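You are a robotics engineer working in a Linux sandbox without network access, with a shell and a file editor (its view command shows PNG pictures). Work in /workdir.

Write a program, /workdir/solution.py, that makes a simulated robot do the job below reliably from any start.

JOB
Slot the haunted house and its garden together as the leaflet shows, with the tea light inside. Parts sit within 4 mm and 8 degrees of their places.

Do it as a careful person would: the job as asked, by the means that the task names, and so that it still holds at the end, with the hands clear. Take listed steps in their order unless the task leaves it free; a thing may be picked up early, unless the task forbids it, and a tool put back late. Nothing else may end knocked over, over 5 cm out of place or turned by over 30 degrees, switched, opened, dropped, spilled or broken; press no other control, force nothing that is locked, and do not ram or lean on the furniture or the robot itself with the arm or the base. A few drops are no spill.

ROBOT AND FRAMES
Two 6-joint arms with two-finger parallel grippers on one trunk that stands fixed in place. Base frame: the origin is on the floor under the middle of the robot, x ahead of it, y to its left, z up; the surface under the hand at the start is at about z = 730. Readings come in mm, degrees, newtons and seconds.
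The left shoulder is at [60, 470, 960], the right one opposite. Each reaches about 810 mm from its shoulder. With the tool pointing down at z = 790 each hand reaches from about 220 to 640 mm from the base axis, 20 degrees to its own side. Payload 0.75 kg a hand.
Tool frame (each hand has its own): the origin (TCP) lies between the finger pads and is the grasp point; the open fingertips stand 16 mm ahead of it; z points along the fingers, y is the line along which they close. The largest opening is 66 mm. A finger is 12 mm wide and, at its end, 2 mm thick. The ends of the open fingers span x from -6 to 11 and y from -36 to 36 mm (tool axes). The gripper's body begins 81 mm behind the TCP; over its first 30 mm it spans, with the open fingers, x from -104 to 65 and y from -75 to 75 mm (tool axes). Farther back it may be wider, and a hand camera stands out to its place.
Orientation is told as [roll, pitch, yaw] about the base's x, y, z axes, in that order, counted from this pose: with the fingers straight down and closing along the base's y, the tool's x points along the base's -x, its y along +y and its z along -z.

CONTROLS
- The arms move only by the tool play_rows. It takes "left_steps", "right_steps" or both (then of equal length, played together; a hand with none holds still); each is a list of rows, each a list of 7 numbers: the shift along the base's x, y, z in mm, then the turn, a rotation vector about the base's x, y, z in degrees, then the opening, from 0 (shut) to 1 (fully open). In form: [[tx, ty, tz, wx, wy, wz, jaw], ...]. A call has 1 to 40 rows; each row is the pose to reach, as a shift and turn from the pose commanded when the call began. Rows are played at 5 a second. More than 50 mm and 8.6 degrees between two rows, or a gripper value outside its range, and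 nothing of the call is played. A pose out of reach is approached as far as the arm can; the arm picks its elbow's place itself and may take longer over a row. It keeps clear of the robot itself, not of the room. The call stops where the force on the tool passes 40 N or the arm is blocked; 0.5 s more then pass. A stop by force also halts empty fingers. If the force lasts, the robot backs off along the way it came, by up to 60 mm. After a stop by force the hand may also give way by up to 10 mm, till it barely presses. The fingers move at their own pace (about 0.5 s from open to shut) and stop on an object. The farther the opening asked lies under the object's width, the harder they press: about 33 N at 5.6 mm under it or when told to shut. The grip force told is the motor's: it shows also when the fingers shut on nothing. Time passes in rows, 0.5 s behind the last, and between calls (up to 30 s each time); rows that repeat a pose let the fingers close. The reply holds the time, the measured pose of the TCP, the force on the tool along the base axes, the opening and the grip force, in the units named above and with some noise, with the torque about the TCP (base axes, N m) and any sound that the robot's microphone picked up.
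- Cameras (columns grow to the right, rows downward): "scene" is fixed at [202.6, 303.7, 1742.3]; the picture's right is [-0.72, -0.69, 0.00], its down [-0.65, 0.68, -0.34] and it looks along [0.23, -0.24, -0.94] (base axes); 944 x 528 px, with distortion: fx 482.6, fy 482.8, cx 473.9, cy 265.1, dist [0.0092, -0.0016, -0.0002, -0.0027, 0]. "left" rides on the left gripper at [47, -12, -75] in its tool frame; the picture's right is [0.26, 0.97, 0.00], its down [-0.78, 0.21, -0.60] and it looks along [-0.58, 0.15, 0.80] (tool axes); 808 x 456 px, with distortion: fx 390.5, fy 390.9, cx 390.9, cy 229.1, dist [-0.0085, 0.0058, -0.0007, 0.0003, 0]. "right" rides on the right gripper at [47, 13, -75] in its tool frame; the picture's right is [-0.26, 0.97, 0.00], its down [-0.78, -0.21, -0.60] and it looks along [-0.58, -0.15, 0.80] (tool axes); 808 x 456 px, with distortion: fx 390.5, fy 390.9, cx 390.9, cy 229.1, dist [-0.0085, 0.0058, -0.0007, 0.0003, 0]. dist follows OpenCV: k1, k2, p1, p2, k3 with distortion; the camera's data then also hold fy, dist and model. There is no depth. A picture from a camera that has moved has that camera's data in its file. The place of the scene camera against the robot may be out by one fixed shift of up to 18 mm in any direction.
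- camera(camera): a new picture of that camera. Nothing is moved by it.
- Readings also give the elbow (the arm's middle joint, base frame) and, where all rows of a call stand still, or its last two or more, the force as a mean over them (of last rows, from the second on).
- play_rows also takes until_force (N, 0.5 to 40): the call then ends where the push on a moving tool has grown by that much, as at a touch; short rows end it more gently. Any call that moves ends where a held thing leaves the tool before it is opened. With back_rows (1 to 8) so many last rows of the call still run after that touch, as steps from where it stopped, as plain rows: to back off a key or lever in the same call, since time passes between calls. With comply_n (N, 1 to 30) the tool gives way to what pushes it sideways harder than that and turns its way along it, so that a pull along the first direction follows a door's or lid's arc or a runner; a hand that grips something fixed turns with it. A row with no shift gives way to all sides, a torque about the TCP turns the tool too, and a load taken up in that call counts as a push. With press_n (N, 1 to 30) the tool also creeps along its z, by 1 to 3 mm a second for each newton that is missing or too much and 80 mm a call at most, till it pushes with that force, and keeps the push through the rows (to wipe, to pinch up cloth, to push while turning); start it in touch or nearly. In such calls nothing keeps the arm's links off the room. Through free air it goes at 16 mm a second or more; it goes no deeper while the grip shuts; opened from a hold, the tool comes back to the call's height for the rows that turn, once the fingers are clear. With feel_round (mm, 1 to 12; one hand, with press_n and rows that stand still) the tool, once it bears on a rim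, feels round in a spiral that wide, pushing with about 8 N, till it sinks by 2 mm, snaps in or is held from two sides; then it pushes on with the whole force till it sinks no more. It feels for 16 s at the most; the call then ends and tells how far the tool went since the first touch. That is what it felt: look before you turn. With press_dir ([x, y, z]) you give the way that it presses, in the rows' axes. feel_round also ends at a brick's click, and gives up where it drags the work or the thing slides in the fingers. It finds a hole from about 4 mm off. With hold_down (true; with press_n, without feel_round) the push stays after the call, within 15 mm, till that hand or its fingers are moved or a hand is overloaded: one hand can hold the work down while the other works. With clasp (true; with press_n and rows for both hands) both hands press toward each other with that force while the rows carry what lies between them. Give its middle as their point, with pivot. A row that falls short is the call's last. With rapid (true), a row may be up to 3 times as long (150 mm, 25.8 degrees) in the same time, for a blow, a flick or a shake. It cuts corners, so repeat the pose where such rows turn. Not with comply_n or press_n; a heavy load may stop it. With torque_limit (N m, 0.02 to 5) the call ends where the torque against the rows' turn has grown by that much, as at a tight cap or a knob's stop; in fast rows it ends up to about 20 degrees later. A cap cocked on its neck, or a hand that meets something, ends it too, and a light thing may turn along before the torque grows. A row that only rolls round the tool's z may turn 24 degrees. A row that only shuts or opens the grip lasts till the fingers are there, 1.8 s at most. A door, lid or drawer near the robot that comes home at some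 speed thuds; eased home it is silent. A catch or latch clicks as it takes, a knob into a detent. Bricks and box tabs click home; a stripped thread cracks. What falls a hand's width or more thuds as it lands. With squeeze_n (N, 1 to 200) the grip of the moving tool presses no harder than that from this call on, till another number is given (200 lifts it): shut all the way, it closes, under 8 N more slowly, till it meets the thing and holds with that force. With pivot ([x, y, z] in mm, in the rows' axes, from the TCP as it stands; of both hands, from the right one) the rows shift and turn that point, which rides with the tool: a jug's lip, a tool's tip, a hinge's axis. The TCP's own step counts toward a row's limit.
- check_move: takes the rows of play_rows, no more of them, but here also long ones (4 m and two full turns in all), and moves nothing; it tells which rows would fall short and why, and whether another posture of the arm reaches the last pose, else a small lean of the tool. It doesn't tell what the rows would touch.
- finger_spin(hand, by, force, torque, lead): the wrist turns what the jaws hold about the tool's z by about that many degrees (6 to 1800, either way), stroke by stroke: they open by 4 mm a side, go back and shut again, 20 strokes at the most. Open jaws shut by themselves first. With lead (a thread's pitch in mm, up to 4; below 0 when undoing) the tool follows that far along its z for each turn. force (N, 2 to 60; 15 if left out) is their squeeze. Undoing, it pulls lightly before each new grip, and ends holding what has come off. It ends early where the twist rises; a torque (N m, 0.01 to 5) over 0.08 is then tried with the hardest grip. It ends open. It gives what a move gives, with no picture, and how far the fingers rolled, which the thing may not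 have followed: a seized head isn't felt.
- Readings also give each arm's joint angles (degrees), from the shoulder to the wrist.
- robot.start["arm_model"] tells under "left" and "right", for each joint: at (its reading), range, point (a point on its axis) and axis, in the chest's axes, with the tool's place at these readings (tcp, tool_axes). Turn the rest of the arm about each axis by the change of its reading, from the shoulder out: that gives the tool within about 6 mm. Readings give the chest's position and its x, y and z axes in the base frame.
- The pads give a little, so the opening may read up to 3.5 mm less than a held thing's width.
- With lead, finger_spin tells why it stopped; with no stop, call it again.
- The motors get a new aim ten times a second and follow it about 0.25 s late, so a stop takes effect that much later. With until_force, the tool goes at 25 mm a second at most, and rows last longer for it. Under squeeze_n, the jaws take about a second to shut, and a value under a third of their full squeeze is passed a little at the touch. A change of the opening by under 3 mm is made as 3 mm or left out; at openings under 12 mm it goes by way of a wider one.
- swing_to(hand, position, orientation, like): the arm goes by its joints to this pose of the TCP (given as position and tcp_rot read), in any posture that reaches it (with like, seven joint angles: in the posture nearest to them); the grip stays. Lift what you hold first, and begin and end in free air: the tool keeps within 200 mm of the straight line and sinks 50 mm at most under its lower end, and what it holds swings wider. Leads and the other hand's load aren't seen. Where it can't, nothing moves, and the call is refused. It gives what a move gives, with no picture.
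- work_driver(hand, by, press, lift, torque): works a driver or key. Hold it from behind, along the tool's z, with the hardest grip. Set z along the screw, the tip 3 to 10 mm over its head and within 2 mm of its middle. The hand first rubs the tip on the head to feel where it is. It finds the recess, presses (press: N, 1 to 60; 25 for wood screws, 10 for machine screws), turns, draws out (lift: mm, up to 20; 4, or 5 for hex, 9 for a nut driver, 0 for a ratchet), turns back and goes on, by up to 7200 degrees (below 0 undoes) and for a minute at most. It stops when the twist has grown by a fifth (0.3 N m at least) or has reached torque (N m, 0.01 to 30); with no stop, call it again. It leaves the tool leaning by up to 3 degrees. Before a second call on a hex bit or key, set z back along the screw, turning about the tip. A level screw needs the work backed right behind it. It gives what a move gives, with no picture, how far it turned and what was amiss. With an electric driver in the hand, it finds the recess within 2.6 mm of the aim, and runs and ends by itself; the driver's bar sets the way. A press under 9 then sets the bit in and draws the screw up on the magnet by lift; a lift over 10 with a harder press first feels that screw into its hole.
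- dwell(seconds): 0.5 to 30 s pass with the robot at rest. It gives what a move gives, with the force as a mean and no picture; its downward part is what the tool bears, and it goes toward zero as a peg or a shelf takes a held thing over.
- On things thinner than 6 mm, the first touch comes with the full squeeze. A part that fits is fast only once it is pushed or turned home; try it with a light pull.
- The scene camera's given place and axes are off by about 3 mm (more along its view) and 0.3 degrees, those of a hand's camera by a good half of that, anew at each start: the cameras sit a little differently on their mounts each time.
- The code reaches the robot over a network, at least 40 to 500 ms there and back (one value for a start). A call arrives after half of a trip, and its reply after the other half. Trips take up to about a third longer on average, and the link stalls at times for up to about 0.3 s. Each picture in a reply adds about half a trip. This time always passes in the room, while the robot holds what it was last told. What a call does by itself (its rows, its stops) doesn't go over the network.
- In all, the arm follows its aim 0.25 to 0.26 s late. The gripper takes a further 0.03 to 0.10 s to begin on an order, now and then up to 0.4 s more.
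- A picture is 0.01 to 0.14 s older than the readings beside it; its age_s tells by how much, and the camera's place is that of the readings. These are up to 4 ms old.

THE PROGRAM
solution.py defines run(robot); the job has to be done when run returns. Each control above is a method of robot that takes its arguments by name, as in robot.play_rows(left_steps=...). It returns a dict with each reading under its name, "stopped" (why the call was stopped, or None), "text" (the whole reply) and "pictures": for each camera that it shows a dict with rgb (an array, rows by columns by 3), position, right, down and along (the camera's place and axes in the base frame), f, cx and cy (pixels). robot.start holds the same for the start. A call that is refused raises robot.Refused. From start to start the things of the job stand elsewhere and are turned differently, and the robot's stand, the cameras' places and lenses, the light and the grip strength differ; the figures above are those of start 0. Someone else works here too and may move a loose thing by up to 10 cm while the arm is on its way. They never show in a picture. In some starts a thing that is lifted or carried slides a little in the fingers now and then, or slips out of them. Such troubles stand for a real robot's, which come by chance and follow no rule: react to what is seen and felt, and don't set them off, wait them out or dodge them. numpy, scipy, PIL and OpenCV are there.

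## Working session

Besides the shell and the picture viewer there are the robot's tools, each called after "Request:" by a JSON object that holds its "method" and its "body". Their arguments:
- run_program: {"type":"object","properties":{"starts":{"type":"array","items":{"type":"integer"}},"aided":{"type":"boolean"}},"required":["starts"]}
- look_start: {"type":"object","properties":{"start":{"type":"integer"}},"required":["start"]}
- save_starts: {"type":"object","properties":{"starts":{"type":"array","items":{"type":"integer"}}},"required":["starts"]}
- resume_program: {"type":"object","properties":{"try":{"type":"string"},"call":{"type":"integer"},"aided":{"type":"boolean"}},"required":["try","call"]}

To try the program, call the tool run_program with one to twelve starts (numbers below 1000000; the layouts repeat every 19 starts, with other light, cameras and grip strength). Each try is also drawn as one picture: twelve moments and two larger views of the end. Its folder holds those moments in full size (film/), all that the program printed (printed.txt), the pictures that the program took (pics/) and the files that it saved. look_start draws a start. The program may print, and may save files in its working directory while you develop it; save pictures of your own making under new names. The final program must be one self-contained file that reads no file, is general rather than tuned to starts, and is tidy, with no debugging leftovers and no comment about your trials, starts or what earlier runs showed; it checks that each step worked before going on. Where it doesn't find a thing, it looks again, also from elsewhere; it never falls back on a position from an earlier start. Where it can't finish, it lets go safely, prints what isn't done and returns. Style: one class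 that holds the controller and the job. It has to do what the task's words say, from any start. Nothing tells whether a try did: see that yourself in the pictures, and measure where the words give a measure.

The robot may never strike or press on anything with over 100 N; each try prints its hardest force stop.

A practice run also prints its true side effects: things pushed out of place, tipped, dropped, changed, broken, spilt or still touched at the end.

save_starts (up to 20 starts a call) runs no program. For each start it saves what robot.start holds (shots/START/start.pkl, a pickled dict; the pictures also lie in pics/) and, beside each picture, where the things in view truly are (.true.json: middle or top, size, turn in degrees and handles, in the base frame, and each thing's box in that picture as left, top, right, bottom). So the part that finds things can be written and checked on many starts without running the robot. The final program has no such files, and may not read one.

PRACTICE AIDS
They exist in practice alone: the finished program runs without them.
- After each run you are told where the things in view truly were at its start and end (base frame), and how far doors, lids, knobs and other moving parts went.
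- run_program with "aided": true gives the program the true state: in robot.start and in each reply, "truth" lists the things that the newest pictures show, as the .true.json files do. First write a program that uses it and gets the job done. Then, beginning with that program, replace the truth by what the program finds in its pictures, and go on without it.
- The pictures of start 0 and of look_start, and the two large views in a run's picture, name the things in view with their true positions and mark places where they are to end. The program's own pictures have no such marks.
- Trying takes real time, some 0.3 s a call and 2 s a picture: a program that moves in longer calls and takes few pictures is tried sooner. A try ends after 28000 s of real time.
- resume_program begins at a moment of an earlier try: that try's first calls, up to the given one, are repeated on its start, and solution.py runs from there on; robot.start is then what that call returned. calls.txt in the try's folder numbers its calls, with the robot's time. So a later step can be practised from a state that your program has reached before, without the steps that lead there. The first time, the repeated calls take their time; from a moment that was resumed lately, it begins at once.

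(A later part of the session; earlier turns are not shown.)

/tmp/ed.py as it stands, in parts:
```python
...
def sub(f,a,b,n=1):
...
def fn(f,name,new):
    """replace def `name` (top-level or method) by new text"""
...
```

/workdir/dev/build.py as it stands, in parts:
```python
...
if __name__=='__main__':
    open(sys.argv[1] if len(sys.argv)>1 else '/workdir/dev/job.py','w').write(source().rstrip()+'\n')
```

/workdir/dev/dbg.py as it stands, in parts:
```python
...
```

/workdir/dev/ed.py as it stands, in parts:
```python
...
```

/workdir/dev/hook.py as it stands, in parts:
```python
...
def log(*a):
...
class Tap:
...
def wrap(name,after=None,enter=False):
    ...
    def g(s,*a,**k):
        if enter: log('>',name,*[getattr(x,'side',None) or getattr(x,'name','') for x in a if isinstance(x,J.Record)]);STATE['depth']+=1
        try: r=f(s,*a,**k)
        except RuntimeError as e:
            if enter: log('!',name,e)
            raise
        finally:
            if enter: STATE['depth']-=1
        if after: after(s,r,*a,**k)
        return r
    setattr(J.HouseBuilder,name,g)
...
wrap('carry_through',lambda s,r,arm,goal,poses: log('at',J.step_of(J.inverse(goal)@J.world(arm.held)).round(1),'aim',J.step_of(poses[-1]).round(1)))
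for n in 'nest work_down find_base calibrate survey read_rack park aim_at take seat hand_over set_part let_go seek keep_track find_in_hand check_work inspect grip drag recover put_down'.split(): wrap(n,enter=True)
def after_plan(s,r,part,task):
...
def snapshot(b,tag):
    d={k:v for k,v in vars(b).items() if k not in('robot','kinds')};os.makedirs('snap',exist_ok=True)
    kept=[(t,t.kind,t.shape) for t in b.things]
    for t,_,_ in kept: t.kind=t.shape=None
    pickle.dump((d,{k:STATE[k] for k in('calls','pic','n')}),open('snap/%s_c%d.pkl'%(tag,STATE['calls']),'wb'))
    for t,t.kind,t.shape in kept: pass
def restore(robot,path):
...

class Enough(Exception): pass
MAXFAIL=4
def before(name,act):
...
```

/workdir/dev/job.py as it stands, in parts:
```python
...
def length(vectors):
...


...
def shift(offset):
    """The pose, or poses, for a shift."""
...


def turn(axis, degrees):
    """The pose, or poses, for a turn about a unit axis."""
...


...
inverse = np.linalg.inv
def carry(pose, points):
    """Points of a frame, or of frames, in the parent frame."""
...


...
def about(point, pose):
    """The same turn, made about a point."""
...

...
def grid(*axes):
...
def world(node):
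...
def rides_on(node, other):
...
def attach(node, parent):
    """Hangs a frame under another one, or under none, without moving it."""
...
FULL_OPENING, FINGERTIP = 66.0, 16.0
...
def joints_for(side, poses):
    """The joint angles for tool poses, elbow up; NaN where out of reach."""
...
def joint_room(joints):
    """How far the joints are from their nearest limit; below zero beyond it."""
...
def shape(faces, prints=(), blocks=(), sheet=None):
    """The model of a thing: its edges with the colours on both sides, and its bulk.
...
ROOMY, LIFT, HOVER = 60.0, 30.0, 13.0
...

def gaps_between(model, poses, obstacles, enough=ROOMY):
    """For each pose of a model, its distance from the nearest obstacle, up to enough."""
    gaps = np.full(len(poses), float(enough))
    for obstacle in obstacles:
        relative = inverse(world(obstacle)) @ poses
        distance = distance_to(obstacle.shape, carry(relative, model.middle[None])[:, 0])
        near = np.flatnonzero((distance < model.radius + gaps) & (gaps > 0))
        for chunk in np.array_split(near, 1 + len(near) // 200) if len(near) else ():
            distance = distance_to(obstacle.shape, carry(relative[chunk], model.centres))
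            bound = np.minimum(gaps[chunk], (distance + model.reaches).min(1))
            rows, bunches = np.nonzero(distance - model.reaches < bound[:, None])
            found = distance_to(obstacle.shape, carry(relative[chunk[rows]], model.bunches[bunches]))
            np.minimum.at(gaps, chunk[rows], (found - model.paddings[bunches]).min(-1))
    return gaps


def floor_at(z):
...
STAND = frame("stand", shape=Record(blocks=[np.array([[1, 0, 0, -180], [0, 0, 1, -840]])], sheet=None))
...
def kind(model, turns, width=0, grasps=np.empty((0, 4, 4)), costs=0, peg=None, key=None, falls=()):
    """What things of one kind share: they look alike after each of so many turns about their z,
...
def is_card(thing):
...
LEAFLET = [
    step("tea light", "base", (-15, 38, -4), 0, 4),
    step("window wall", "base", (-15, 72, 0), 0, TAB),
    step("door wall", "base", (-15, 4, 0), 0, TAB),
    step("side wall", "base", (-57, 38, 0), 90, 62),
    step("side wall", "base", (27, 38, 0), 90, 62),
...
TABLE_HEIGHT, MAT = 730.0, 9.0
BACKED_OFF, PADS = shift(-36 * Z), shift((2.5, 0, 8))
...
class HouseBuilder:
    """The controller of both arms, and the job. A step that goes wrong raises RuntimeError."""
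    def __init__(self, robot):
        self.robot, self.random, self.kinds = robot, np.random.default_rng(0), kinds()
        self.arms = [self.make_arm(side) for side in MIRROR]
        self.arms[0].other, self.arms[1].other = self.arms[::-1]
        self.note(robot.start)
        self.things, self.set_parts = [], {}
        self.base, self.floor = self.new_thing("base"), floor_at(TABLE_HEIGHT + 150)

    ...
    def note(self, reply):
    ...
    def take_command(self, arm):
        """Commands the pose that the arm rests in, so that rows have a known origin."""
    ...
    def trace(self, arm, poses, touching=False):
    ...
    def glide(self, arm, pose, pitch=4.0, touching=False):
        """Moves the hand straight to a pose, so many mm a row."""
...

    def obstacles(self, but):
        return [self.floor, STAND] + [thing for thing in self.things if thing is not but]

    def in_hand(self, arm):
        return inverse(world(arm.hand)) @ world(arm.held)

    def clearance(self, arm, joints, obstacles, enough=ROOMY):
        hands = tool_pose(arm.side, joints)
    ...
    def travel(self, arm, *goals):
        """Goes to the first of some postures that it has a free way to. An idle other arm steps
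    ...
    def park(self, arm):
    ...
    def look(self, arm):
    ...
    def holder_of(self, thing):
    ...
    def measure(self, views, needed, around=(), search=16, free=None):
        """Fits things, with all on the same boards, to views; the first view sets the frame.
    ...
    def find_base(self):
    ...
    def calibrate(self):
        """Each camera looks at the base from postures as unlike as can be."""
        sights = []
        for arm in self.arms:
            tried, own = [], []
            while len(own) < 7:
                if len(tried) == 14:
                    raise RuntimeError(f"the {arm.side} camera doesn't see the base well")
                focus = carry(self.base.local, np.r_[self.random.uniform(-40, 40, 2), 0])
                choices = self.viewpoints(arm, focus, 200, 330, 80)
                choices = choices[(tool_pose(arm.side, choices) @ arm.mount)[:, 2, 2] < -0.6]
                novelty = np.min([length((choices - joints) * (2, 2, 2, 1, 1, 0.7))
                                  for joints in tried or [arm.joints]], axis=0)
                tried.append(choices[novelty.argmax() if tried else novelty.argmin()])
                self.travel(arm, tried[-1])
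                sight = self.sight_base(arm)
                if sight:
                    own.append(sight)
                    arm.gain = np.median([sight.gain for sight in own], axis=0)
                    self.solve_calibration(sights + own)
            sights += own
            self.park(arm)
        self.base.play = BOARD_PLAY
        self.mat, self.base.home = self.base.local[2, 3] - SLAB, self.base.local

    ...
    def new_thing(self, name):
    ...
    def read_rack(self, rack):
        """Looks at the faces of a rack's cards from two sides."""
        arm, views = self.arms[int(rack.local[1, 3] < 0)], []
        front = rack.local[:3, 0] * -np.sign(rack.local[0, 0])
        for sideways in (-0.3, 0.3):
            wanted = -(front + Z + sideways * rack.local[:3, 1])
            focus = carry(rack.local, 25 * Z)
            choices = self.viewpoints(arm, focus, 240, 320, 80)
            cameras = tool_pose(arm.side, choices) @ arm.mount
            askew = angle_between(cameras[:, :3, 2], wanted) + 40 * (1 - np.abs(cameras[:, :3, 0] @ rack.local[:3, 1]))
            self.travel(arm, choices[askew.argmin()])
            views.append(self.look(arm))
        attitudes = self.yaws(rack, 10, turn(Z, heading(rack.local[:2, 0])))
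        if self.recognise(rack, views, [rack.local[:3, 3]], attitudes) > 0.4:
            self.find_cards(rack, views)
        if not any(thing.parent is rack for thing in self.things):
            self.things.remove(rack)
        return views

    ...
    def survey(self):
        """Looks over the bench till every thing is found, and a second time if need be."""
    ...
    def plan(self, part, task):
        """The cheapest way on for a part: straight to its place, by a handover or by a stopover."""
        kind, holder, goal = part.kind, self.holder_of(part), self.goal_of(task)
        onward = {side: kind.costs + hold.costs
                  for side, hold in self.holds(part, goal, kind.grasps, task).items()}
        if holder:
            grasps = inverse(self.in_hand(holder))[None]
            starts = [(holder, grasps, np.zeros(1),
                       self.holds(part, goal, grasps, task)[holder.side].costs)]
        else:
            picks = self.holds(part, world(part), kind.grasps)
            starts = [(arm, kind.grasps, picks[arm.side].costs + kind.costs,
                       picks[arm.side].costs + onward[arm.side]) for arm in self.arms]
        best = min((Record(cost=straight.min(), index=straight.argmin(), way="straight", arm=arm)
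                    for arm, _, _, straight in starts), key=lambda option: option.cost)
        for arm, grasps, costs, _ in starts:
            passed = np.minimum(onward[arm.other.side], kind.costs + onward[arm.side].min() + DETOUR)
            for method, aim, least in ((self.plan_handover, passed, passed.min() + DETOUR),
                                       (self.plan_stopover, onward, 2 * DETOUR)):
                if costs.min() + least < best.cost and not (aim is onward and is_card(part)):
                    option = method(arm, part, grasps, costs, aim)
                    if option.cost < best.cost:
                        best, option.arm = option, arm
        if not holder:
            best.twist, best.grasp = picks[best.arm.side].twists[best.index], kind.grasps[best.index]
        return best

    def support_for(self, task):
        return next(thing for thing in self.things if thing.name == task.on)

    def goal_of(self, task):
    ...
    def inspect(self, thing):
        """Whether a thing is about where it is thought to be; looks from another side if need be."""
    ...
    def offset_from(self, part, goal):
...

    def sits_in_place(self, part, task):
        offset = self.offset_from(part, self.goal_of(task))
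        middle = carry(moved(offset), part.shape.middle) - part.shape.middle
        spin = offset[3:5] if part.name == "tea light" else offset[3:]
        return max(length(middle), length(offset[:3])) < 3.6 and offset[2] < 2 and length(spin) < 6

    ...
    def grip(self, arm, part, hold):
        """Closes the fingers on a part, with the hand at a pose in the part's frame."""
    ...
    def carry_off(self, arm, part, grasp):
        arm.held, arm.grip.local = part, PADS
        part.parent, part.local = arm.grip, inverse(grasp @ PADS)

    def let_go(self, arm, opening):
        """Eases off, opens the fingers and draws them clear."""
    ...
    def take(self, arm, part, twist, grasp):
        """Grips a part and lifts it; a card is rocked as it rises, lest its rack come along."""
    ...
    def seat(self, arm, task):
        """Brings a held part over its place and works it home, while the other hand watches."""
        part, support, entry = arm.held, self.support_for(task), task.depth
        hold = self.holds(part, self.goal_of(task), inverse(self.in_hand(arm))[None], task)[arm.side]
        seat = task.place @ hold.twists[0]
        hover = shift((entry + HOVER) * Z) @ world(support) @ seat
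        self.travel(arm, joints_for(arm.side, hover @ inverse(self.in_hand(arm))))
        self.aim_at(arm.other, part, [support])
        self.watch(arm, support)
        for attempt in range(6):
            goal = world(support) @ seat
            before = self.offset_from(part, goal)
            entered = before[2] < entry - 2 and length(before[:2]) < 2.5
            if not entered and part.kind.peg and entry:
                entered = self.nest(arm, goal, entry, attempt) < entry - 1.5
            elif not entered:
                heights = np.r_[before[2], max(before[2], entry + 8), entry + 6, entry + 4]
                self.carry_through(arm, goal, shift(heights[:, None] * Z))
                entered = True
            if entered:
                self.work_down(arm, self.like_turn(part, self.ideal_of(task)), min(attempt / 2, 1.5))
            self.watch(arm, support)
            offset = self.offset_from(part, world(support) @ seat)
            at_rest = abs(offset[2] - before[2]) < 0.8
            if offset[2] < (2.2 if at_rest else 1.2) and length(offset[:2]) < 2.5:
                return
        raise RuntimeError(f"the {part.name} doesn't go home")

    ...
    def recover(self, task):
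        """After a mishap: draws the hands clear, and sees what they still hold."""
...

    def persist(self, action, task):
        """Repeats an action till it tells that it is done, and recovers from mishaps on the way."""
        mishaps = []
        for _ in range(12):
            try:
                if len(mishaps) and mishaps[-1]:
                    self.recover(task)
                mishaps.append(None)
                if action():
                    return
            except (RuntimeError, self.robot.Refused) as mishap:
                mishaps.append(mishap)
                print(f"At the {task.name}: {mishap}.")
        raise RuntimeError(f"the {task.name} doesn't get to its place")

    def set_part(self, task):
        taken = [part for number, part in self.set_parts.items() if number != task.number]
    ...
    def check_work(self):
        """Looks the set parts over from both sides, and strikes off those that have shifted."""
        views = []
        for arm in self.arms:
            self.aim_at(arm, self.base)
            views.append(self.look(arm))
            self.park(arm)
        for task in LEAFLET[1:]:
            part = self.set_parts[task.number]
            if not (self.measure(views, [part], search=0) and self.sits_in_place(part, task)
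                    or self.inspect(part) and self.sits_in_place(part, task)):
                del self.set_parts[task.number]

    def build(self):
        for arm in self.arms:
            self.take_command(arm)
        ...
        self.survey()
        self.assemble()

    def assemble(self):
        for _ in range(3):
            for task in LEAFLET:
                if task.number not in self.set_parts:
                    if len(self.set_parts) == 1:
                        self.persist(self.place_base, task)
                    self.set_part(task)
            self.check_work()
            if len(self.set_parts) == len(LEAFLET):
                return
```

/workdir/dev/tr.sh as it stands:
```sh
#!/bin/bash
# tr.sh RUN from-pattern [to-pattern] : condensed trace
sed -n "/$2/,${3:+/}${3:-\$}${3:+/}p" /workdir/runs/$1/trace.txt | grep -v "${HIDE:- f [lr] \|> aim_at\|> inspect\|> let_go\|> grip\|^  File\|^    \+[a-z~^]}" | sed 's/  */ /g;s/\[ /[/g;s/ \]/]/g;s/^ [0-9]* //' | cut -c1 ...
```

View /workdir/runs/022_start3/film.png

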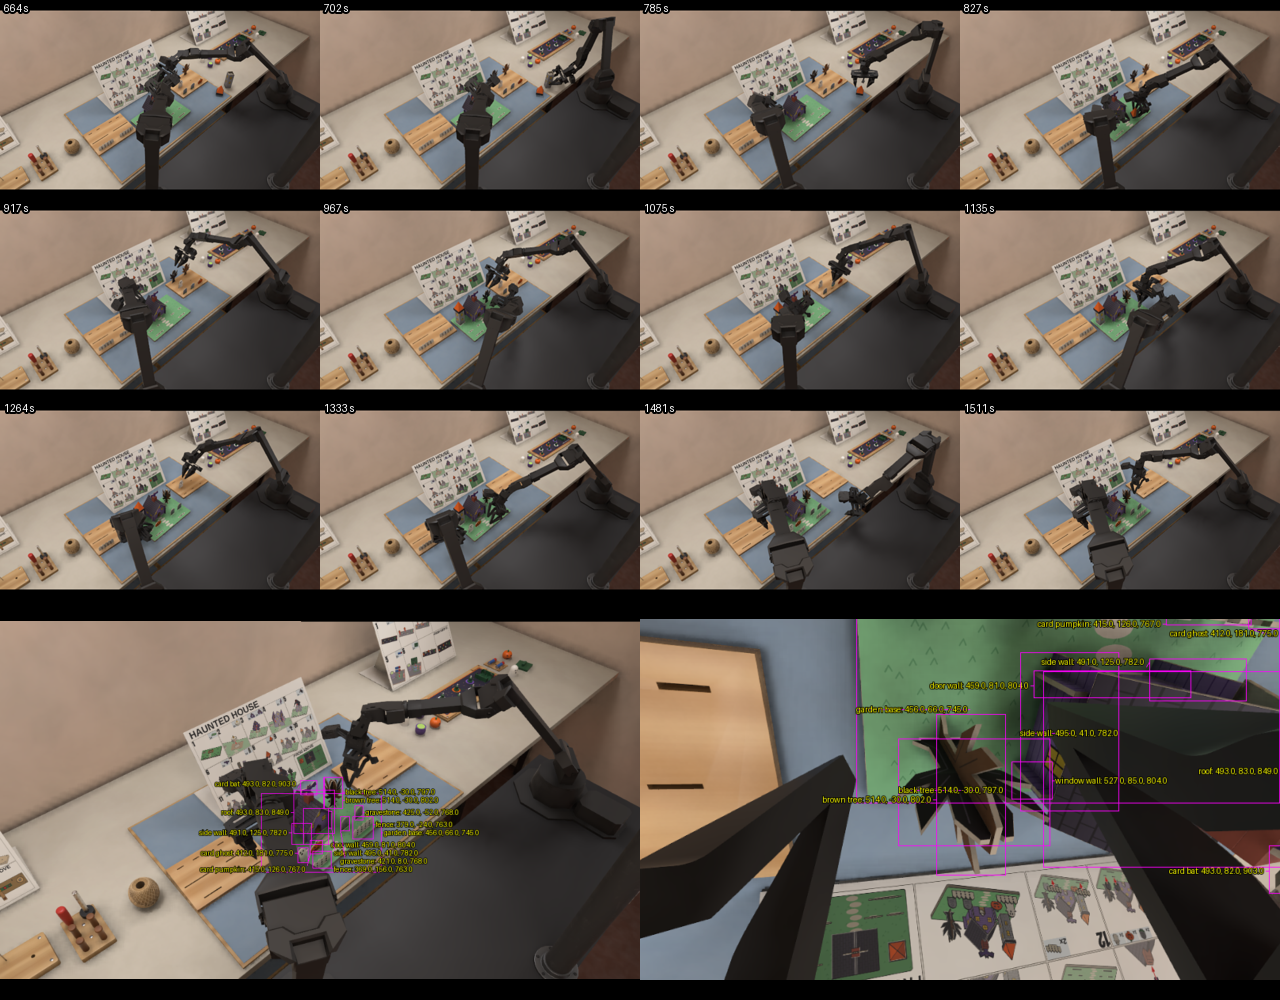

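```bash
cd /workdir; HIDE=" f [lr] \|> aim_at\|> inspect\|> let_go\|> grip\|grip [lr]\|> keep\|> set_part\|> park\|> find_in\|> take\|> seat\|> work_down\| M[0-9]* ok\| OFF [a-z ]*\[ *-\?[0-9][0-9][0-9]*\.\| OFF [a-z ]*\[ *-\?[0-9.]* *-\?[0-9][0-9][0-9]*\." W=110 dev/tr.sh 022_start3 "TASK 7" | sed 's/ aim .*//' | head -150
```

```text
c267 TASK 7 tower cpu 4
c270 PLAN tower right handover 9.1 tcp [7. 0. 47.] lean 50
c277 > hand_over right
c289 PLAN tower left straight 0.8 
c296 OFF tower [-1.56 -0.87 21.37 -0.45 0.14 -0.]
c296 > nest left
c297 at [-1.1 -0.6 4.1 0. 0.1 -0.]
c298 at [0.4 -0.2 -0.8 0.2 -0.2 0.2]
c300 OFF tower [0.15 0.61 0.03 0.3 0.2 0.11]
c304 OFF tower [-0.59 1.56 -0.51 0.36 0.21 0.03]
c304 TASK 8 cap cpu 19
c306 PLAN cap right stopover 12.0 tcp [-1. 0. 18.] lean -20
c319 OFF cap [2.37 -1.93 13.1 -1.68 -0.01 -0.04]
c320 at [-0.9 -0.3 3.1 -0.1 0.3 0.1]
c321 at [-0.4 -0.7 -0.5 -0.2 0. 0.1]
c323 OFF cap [-1.28 -0.36 -0.26 -0.18 0.19 0.05]
c330 PLAN cap left straight 1.6 tcp [5. 0. 17.] lean 15
c344 OFF cap [-0.07 2.6 18.52 0.25 -4.37 -0.01]
c344 > nest left
c345 at [1.7 0.7 2.6 -0.3 0. 0.2]
c346 at [-1.5 0.1 0. -0. 0.6 0.3]
c348 OFF cap [-1.38 0.55 0.95 -0.03 0.81 0.37]
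c352 OFF cap [-0.13 -0.32 0.31 -0.05 0.37 0.05]
c352 TASK 9 black tree cpu 31
c354 PLAN black tree right straight 4.5 tcp [4. 0. 93.] lean 40
c367 OFF black tree [-2.72 2.22 23.19 0.04 -0.33 -0.31]
c367 > nest right
c368 at [-2. 0.8 8.9 0.2 0.5 -0.2]
c370 OFF black tree [-0.3 -0.34 9.15 -1.35 -0.1 -0.09]
c370 OFF black tree [-0.3 -0.34 9.15 -1.35 -0.1 -0.09]
c370 > nest right
c371 at [-1.1 -2.4 2.2 -0.2 -0.2 0.]
c372 at [-2.1 -0. -0.1 -0.1 0.3 -0.5]
c374 OFF black tree [-0.56 0.69 0.16 -0.46 -0.13 -0.26]
c378 OFF black tree [-0.09 1.13 0.08 0.51 -0.18 -0.59]
c378 TASK 10 brown tree cpu 37
c381 PLAN brown tree right straight 3.5 tcp [30. 0. 78.] lean 25
c395 OFF brown tree [-1.56 2.48 114.76 0.25 -0.34 -0.6]
c396 at [-1.4 0.4 104.6 0.1 0.1 0.2]
c397 at [0. -1. 91.6 -0.1 -0.1 -0.2]
c398 at [0.1 -0.2 77. 0.2 -0.1 0.1]
c399 at [0.3 -1.2 63.3 -0.3 -0. 0.1]
c400 at [1. -0.7 48.9 -0.2 -0.1 0.1]
c401 at [-0.4 -0.2 35.9 -0.1 0.1 0.1]
c402 at [0.1 -1.1 22.9 -0.3 0.1 -0.]
c403 at [-0.1 -0.9 9.3 -0.3 0.1 0.2]
c404 at [0.3 -1.3 -0.1 -0.3 0.2 0.1]
c406 OFF brown tree [0.02 0.26 0.44 -0.03 0.73 0.3]
c410 OFF brown tree [-0.08 0.46 0.54 0.69 0.37 0.4]
c410 TASK 11 gravestone cpu 42
c413 PLAN gravestone right straight 1.7 tcp [6. 0. 41.] lean 20
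c426 OFF gravestone [-1.74 2.11 26.34 -0.18 -0.5 0.14]
c426 > nest right
c427 at [0.1 -1.4 3.6 -0. 0.1 0.3]
c428 at [-1. -0.5 -0.3 0.1 0.3 0.2]
c430 OFF gravestone [-0.17 0.66 0.26 -0.32 0.17 0.03]
c434 OFF gravestone [-0.4 0.48 -0.31 -0.15 0.12 0.22]
c434 TASK 12 gravestone cpu 49
c437 PLAN gravestone right straight 0.4 tcp [5. 0. 34.] lean 15
c448 OFF gravestone [0.92 1.1 19.92 -0.15 -0.33 -0.27]
c448 > nest right
c449 at [-1.6 -1.5 7.6 -0.1 0.2 0.1]
c451 M101 BAD [148, 149] 1097/0.82 | gravestone 0/0.00 30/0.56 [0. 0. 0. -0. 0. -0.] | base 131/0.93 598/0.94 
c454 OFF gravestone [-1.66 -1.68 8.69 -0.38 0.37 0.06]
c454 OFF gravestone [-1.66 -1.68 8.69 -0.38 0.37 0.06]
c454 > nest right
c455 at [-0.3 -1.8 1.9 -0.2 0. -0.]
c456 at [-1.2 -1.2 -0.4 0.1 0.2 -0.]
c458 OFF gravestone [-0.5 0.24 -0.16 0.06 0.04 -0.08]
c462 OFF gravestone [-0.8 -0.43 0.11 0.18 0.02 0.04]
c462 TASK 13 pumpkin cpu 57
c465 PLAN pumpkin right handover 15.4 tcp [18. 0. 25.] lean 20
c472 > hand_over right
c483 PLAN pumpkin left straight 4.5 
c488 OFF pumpkin [2.67 -1.74 19.63 0.15 1. 0.56]
c488 > nest left
c489 at [-0. 0.1 3.2 -0.1 0.4 -0.2]
c490 at [-0.2 0.1 -0.5 -0. -0.1 -0.1]
c492 OFF pumpkin [-0.65 -0.18 -0.19 -0.33 -0.04 -0.17]
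c496 OFF pumpkin [-0.28 -0.2 -0.11 -0.64 -0.01 -0.59]
c496 TASK 14 ghost cpu 65
c498 PLAN ghost right handover 12.3 tcp [-6. 0. 58.] lean -45
c505 > hand_over right
c517 PLAN ghost left straight 1.9 
c522 OFF ghost [2.6 1.68 20.9 -0.19 -0.7 -0.02]
c522 > nest left
c523 at [-0.7 -0.4 2.9 0. -0.2 -0.1]
c524 at [0. -0.2 0.1 0.3 0.2 0.3]
c526 OFF ghost [0.31 0.05 0.28 0.47 0.25 0.13]
c530 OFF ghost [-0.81 0.06 -0.11 0.03 0.08 -0.17]
c530 TASK 15 fence cpu 76
c533 PLAN fence left straight 0.4 tcp [2. 0. 27.] lean -0
c547 OFF fence [-4.55 0.12 23.64 -0.14 0.52 -0.02]
c547 > nest left
c548 at [0.3 -0.5 2.9 0.2 0.2 -0.1]
c549 at [0.9 0.2 -0.3 0.2 -0. -0.2]
c551 OFF fence [-0.02 0.21 0.21 0.15 0. -0.33]
c555 OFF fence [0.1 -0.36 0.74 -5.15 -0.05 -0.41]
c555 TASK 16 fence cpu 83
c558 PLAN fence left straight 1.0 tcp [6. 0. 29.] lean 20
c571 OFF fence [0.28 -0.45 23.38 -0.6 -0.15 0.45]
c571 > nest left
c572 at [-0.7 1. 2.6 -0.3 -0. -0.2]
c573 at [-1.6 0.4 0.1 -0.2 0.3 -0.1]
c575 OFF fence [-1.31 -0.31 0.31 -0.06 0.4 -0.05]
c579 OFF fence [-1.59 0.23 0.58 0.4 0.55 -0.41]
c579 > check_work
c586 M133 BAD [191, 192] 2878/0.85 | window wall 0/0.00 17/0.81 [0. 0. 0. 0. 0. 0.] | base 547/0.82 493/0.88 [
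c588 OFF window wall [0.02 -0.46 -0.57 0.08 0.34 -0.27]
c588 OFF door wall [0.22 -0.48 0.01 -0.55 -0.24 -0.11]
c588 OFF side wall [-0.36 -0.15 -0.91 -0.68 0.82 0.32]
c588 OFF side wall [1.02 0.12 -0.59 0.08 -0.02 0.28]
c588 OFF roof [0.04 -0.1 -0.09 0.2 0.04 0.16]
c588 OFF bat [-0.34 0.27 -0.42 0.73 -0.04 -0.42]
c588 OFF tower [-0.27 0.97 0.04 0.07 0.17 0.19]
c588 OFF cap [0.84 -0.86 -0.59 0.22 0.34 0.19]
c588 OFF black tree [0.52 0.42 0.09 0.29 0.05 -0.87]
c588 M143 BAD [191, 192] 2872/0.85 | brown tree 14/1.00 0/0.00 [0. 0. -0. 0. 0. -0.] | base 544/0.83 492/0.88 
c591 OFF brown tree [-0.17 0.33 0.32 -0.01 0.11 -0.45]
c591 OFF gravestone [-0.39 0.57 -0.07 0.37 0.02 0.12]
c591 OFF gravestone [-0.47 0.13 -0.13 -0.13 0.04 0.19]
c591 OFF pumpkin [-0.18 -0.34 0.11 -0.77 0.02 -0.44]
c591 OFF ghost [-0.6 -0.07 -0.01 0.09 0.09 -0.13]
c591 OFF fence [0.6 -0.95 0.87 -2.76 0.03 -0.19]
c591 OFF fence [-1.39 -0.28 0.12 -0.05 0.04 -0.01]
```

```bash
cd /workdir/dev && cat > /tmp/e.py <<'E'
import sys; sys.path.insert(0,'/workdir/dev')
from ed import *
F,H='f_job.py','h_job.py'
fn(F,'obstacles','''
    def obstacles(self, but):
        """All but one thing, and but what rides on it while it is carried."""
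        load = but if but and self.holder_of(but) else None
        return [self.floor, STAND] + [thing for thing in self.things
                                      if thing is not but and not rides_on(thing, load)]
''')
sub(F,'''                tried.append(choices[novelty.argmax() if tried else novelty.argmin()])
                self.travel(arm, tried[-1])
''','''                self.travel(arm, *choices[np.argsort(-novelty if tried else novelty)[:5]])
                tried.append(arm.joints)
''')
sub(F,'''            self.travel(arm, choices[askew.argmin()])''','''            self.travel(arm, *choices[np.argsort(askew)[:5]])''')
sub(F,'''self.base, self.floor = self.new_thing("base"), floor_at(TABLE_HEIGHT + 150)''','''self.base, self.floor, self.mat = self.new_thing("base"), floor_at(TABLE_HEIGHT + 150), None''')
sub(H,'''    def sits_in_place(self''','''    def has_entered(self, part, task):
        offset = self.offset_from(part, self.goal_of(task))
        return offset[2] < task.depth - 2 and length(offset[:2]) < 2.5 and length(offset[3:]) < 15

    def sits_in_place(self''')
fn(H,'take','''
    def lift(self, arm, board):
        """Lifts a gripped part; a card is rocked as it rises, lest its board come along."""
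        part, hand = arm.held, world(arm.hand)
        rises = np.r_[0, 0, 0, 0, np.linspace(0.5, 13, 14), 17, 22, 27, LIFT]
        rocks = np.sin(np.arange(len(rises)) * np.pi / 2) * (rises < 11) * 0.6 * is_card(part)
        rocking = about(world(part)[:3, 3], turn(Z, rocks))
        self.trace(arm, shift(rises[:, None] * Z) @ rocking @ hand, True)
        if board and not (self.measure([self.look(arm)], [], [board]) or self.inspect(board)):
            self.glide(arm, hand, 2, True)
            self.let_go(arm, part.kind.opening)
            attach(part, board)
            raise RuntimeError(f"the {board.name} came along with the {part.name}")
''')
sub(H,'''        if not holder:
            self.take(plan.arm, part, plan.twist, plan.grasp)
''','''        if not holder:
            board = part.parent
            self.grip(plan.arm, part, plan.twist @ plan.grasp)
            self.carry_off(plan.arm, part, plan.grasp)
            if not (plan.way == "straight" and self.has_entered(part, task)):
                self.lift(plan.arm, board)
''')
sub(H,'''        self.travel(arm, joints_for(arm.side, hover @ inverse(self.in_hand(arm))))
''','''        if not self.has_entered(part, task):
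            self.travel(arm, joints_for(arm.side, hover @ inverse(self.in_hand(arm))))
''')
sub(H,'''            before = self.offset_from(part, goal)
            entered = before[2] < entry - 2 and length(before[:2]) < 2.5
''','''            before, entered = self.offset_from(part, goal), self.has_entered(part, task)
''')
sub(H,'''        arm.held, arm.grip.local = part, PADS
        part.parent, part.local = arm.grip, inverse(grasp @ PADS)
''','''        arm.held, arm.grip.local = part, PADS
        part.parent, part.local = arm.grip, inverse(grasp @ PADS)
''')
fn(H,'persist','''
    def persist(self, action, task):
        """Repeats an action till it tells that it is done, and recovers from mishaps on the way."""
        shaken = False
        for _ in range(12):
            try:
                if shaken:
                    self.recover(task)
                shaken = False
                if action():
                    return
            except Exception as mishap:
                print(f"At the {task.name}: {mishap}.")
                shaken = True
        raise RuntimeError(f"the {task.name} doesn't get to its place")
''')
sub(H,'''                del self.set_parts[task.number]
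''','''                del self.set_parts[task.number]
        return True
''')
sub(H,'''            part = self.set_parts[task.number]
            if not (self.measure(views, [part], search=0) and self.sits_in_place(part, task)
                    or self.inspect(part) and self.sits_in_place(part, task)):''','''            part = self.set_parts.get(task.number)
            if part and not (self.measure(views, [part], search=0) and self.sits_in_place(part, task)
                             or self.inspect(part) and self.sits_in_place(part, task)):''')
fn(H,'build','''
    def get_ready(self):
        if not self.things:
            for arm in self.arms:
                self.take_command(arm)
            self.find_base()
        if self.mat is None:
            self.calibrate()
        self.survey()
        return True
''')
fn(H,'assemble','''
    def assemble(self):
        for _ in range(3):
            for task in LEAFLET:
                if task.number not in self.set_parts:
                    if len(self.set_parts) == 1:
                        self.persist(self.place_base, task)
                    self.set_part(task)
            self.persist(self.check_work, LEAFLET[-1])
            if len(self.set_parts) == len(LEAFLET):
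                return

    def put_down(self, arm):
        """Lays a held part on the mat, where there is room."""
        part, hand = arm.held, world(arm.hand)
        low = min(carry(world(part), part.shape.cloud)[:, 2].min(), hand[2, 3] - FINGERTIP)
        steps = grid(range(280, 520, 20), range(-400, 401, 20), [self.mat + LIFT])
        steps -= (*hand[:2, 3], low)
        joints = joints_for(arm.side, shift(steps[np.argsort(length(steps))]) @ hand)
        joints = joints[joint_room(joints) > 0]
        self.travel(arm, *joints[self.clearance(arm, joints, self.obstacles(part)) > LIFT - 8][:5])
        self.glide(arm, shift((1 - LIFT) * Z) @ world(arm.hand), 3, True)
        attach(part, None)
        self.let_go(arm, part.kind.opening)

    def run(self):
        try:
            self.persist(self.get_ready, LEAFLET[0])
            self.assemble()
        except RuntimeError as mishap:
            print(f"Stopping: {mishap}.")
        for arm in self.arms:
            try:
                if arm.held:
                    self.put_down(arm)
                self.park(arm)
            except Exception as mishap:
                print(f"The {arm.side} hand isn't clear: {mishap}.")
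        undone = [task.name for task in LEAFLET if task.number not in self.set_parts]
        print("Not done: " + ", ".join(undone) + "." if undone else "All parts are in their places.")


def run(robot):
    HouseBuilder(robot).run()
''')
E
python3 /tmp/e.py; python3 build.py; cat > drive.py <<'E'
import hook,job as J,time,json,traceback
def run(robot):
    C=json.load(open('/workdir/dev/conf.json'));hook.KEEP=C.get('keep',False);hook.MAXFAIL=C.get('maxfail',4)
    try:
        if C.get('resume'):
            b=hook.restore(robot,'/workdir/runs/'+C['resume'])
            for a in b.arms: a.angles=[0]*7
            if 'left_position' in robot.start: b.note(robot.start)
            b.get_ready=lambda:True
        else: b=J.HouseBuilder(hook.Tap(robot))
        b.run()
    except hook.Enough as e: print('FAIL',e)
    hook.snapshot(b,'end')
    print(len(b.set_parts),'set',hook.STATE['clock'],'cpu',round(time.process_time()))
E
python3 - <<'E'
s=open('/workdir/dev/hook.py').read()
s=s.replace("class Enough(Exception)","class Enough(BaseException)")
s=s.replace("""        except RuntimeError as e:
            if enter: log('!',name,e)
            raise
""","""        except RuntimeError as e:
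            if enter and not getattr(e,'told',0): log('!',name,e);e.told=1
            raise
        except Exception as e:
            if not getattr(e,'told',0): log('!BUG',traceback.format_exc());e.told=1
            raise
""").replace("aim_at take seat","aim_at advance lift seat").replace("find_base calibrate","get_ready place_base find_base calibrate")
s=s.replace("if k not in('robot','kinds')","if k not in('robot','kinds','get_ready')")
open('/workdir/dev/hook.py','w').write(s)
E
echo '{"keep":false,"maxfail":4}' > conf.json; python3 -m pyflakes job.py 2>/dev/null | head; python3 -c "
import sys; sys.path.insert(0,'/workdir/dev'); import drive"; df -h /workdir | tail -1; du -sh /workdir/runs
```

```text
/dev/vda        252G  3.8G   78G   5% /
2.3G	/workdir/runs
```

```bash
cd /workdir && cat solution.py && cat dev/conf.json && wc -l src/*.py && cat dev/hook.py && cat dev/drive.py && cat dev/tr.sh && ls runs | tail -5 && df -h . | tail -1
```

```text
import sys; sys.path.insert(0,'/workdir/dev')
import drive
def run(robot): drive.run(robot)
{"keep":false,"maxfail":4}
   121 src/a_geom.py
   101 src/b_arm.py
   301 src/c_shapes.py
   310 src/d_vision.py
   213 src/e_space.py
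   504 src/f_job.py
   194 src/g_job.py
   412 src/h_job.py
  2156 total
"""Development wrapper: logs, overlays, snapshots."""
import os
os.environ.setdefault('OMP_NUM_THREADS','1');os.environ.setdefault('OPENBLAS_NUM_THREADS','1')
import sys,time,pickle,functools,traceback,cv2,numpy as np
cv2.setNumThreads(1)
import job as J
from dbg import draw
LOG=None;T0=time.time();STATE=dict(calls=0,clock=0,pic=0,n=0,depth=0)
def log(*a):
    global LOG
    LOG=LOG or open('trace.txt','w')
    print('%6.0f c%d'%(STATE['clock'],STATE['calls']),' '*STATE['depth'],*a,file=LOG,flush=True)
J.log=log
class Tap:
    def __init__(s,r): s.r=r;s.start=r.start;s.Refused=r.Refused
    def __getattr__(s,n):
        f=getattr(s.r,n)
        def g(**k):
            STATE['calls']+=1
            try:o=f(**k)
            except s.r.Refused as e: log('REFUSED',n,e);raise
            STATE['clock']=o.get('clock',STATE['clock']);STATE['last']=o if n!='camera' else STATE.get('last')
            odd={k:v for k,v in o.items() if v and not k.startswith(('left_','right_','chest','text','clock','pictures','left joints','right joints'))}
            if odd: log('ODD',n,odd)
            return o
        return g
def wrap(name,after=None,enter=False):
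    f=getattr(J.HouseBuilder,name,None)
    if f is None: return
    @functools.wraps(f)
    def g(s,*a,**k):
        if enter: log('>',name,*[getattr(x,'side',None) or getattr(x,'name','') for x in a if isinstance(x,J.Record)]);STATE['depth']+=1
        try: r=f(s,*a,**k)
        except RuntimeError as e:
            if enter and not getattr(e,'told',0): log('!',name,e);e.told=1
            raise
        except Exception as e:
            if not getattr(e,'told',0): log('!BUG',traceback.format_exc());e.told=1
            raise
        finally:
            if enter: STATE['depth']-=1
        if after: after(s,r,*a,**k)
        return r
    setattr(J.HouseBuilder,name,g)
def after_look(s,v,arm):
    STATE['pic']+=1;v.n=STATE['pic'];v.call=STATE['calls']
    if KEEP: pickle.dump((dict(vars(v),rgb=v.rgb.astype(np.float16),tones=None),[(t.name,J.world(t)) for t in s.things]),open('view%03d.pkl'%v.n,'wb'))
_fit=J.fit
def fit(*a,**k):
    r=_fit(*a,**k);STATE['fit']=r;r.moved=[(n.name,n.local) for n,_ in a[3]]
    if STATE.get('measuring'): r.images=[draw(v,r.edges,1) for v in a[0]]
    return r
J.fit=fit
_measure=J.HouseBuilder.measure
def measure(s,views,needed,around=(),*a,**k):
    targets=list({id(t):t for x in (*needed,*around) for t in(x,J.root_of(x)) if hasattr(t,'shape')}.values())
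    before=[J.world(t) for t in targets];STATE['measuring']=True
    try: r=_measure(s,views,needed,around,*a,**k)
    finally: STATE['measuring']=False
    f=STATE['fit'];STATE['n']+=1;os.makedirs('ov',exist_ok=True);cv2.imwrite('ov/%03d.jpg'%STATE['n'],np.hstack(f.images))
    log('M%d'%STATE['n'],'ok' if r else 'BAD',[v.n for v in views],'%d/%.2f'%J.agreement(f,None),*['| %s %s %s'%(t.name,' '.join('%d/%.2f'%J.agreement(f,t,v) for v in views),J.step_of(J.inverse(b)@J.world(t)).round(1)) for t,b in zip(targets,before)])
    return r
J.HouseBuilder.measure=measure
wrap('look',after_look)
wrap('recognise',lambda s,r,t,views,*a,**k: r>.25 and log('R',t.name,[v.n for v in views],'%.2f'%r,J.step_of(J.world(t)).round(1)))
def after_follow(s,r,arm,path,*a,**k):
    o=STATE['last'];log('f',arm.side[0],len(path),'miss',(J.world(arm.hand)[:3,3]-J.tool_pose(arm.side,path[-1])[:3,3]).round(1),(arm.joints-path[-1]).round(2),'q',arm.joints.round().astype(int),'F',o[arm.side+'_force'],'w',arm.width)
wrap('follow',after_follow)
wrap('carry_through',lambda s,r,arm,goal,poses: log('at',J.step_of(J.inverse(goal)@J.world(arm.held)).round(1),'aim',J.step_of(poses[-1]).round(1)))
for n in 'nest work_down get_ready place_base find_base calibrate survey read_rack park aim_at advance lift seat hand_over set_part let_go seek keep_track find_in_hand check_work inspect grip drag recover put_down'.split(): wrap(n,enter=True)
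def after_plan(s,r,part,task):
    log('PLAN',part.name,r.arm.side,r.way,'%.1f'%r.cost,'' if not hasattr(r,'grasp') else 'tcp %s lean %.0f'%(r.grasp[:3,3].round(),np.degrees(np.arctan2(-r.grasp[0,2],-r.grasp[2,2]))))
wrap('plan',after_plan)
wrap('offset_from',lambda s,r,*a,**k: log('OFF',a[0].name,r.round(2)))
wrap('watch',lambda s,r,arm,*a,**k: log('grip',arm.side,J.step_of(J.inverse(J.PADS)@arm.grip.local).round(2)))
KEEP=False
def snapshot(b,tag):
    d={k:v for k,v in vars(b).items() if k not in('robot','kinds','get_ready')};os.makedirs('snap',exist_ok=True)
    kept=[(t,t.kind,t.shape) for t in b.things]
    for t,_,_ in kept: t.kind=t.shape=None
    pickle.dump((d,{k:STATE[k] for k in('calls','pic','n')}),open('snap/%s_c%d.pkl'%(tag,STATE['calls']),'wb'))
    for t,t.kind,t.shape in kept: pass
def restore(robot,path):
    d,st=pickle.load(open(path,'rb'));b=J.HouseBuilder.__new__(J.HouseBuilder);vars(b).update(d);b.robot=Tap(robot);STATE.update(st)
    b.kinds=J.kinds();STATE['clock']=getattr(robot,'start',None) and robot.start.get('clock',0) or 0
    for t in b.things:
        t.kind=b.kinds[t.name];t.shape=t.kind.shape;t.home=getattr(t,'home',J.world(t))
    return b
def listing(b):
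    for t in b.things: log('T',t.name,J.step_of(J.world(t)).round(1))

class Enough(BaseException): pass
MAXFAIL=4
def before(name,act):
    f=getattr(J.HouseBuilder,name)
    def g(s,*a,**k): act(s,*a,**k);return f(s,*a,**k)
    setattr(J.HouseBuilder,name,g)
def b_set(s,task): STATE['fails']=0;snapshot(s,'t%02d'%task.number);log('TASK',task.number,task.name,'cpu %.0f'%time.process_time())
def b_rec(s,task):
    STATE['fails']=STATE.get('fails',0)+1;snapshot(s,'r%02d'%task.number)
    if STATE['fails']>=MAXFAIL: raise Enough('too many mishaps')
before('set_part',b_set);before('recover',b_rec);before('survey',lambda s:snapshot(s,'cal'));before('assemble',listing);before('check_work',lambda s:snapshot(s,'chk'))
def after_fp(s,r,arm,goal):
    if r is None:
        obs=s.obstacles(arm.held)+s.bodies(arm.other);ends=np.array([arm.joints,goal])
        log('NOPATH',arm.side,arm.joints.round(),goal.round(),[(o.name,g.round(1)) for o in obs for g in [s.clearance(arm,ends,[o],25)] if g.min()<20])
        STATE['np']=STATE.get('np',0)+1;s.np_goal=(arm.side,goal);snapshot(s,'np%d'%STATE['np'])
wrap('find_path',after_fp)
before('travel',lambda s,arm,*goals:[log('UNREACH',arm.side,g.round(),J.joint_room(g).round()) for g in goals if not J.joint_room(g)>-4])
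import hook,job as J,time,json,traceback
def run(robot):
    C=json.load(open('/workdir/dev/conf.json'));hook.KEEP=C.get('keep',False);hook.MAXFAIL=C.get('maxfail',4)
    try:
        if C.get('resume'):
            b=hook.restore(robot,'/workdir/runs/'+C['resume'])
            for a in b.arms: a.angles=[0]*7
            if 'left_position' in robot.start: b.note(robot.start)
            b.get_ready=lambda:True
        else: b=J.HouseBuilder(hook.Tap(robot))
        b.run()
    except hook.Enough as e: print('FAIL',e)
    hook.snapshot(b,'end')
    print(len(b.set_parts),'set',hook.STATE['clock'],'cpu',round(time.process_time()))
#!/bin/bash
# tr.sh RUN from-pattern [to-pattern] : condensed trace
sed -n "/$2/,${3:+/}${3:-\$}${3:+/}p" /workdir/runs/$1/trace.txt | grep -v "${HIDE:- f [lr] \|> aim_at\|> inspect\|> let_go\|> grip\|^  File\|^    \+[a-z~^]}" | sed 's/  */ /g;s/\[ /[/g;s/ \]/]/g;s/^ [0-9]* //' | cut -c1-${W:-170}
019_start4
019_start7
020_start3
021_start3
022_start3
/dev/vda        252G  3.8G   78G   5% /
```

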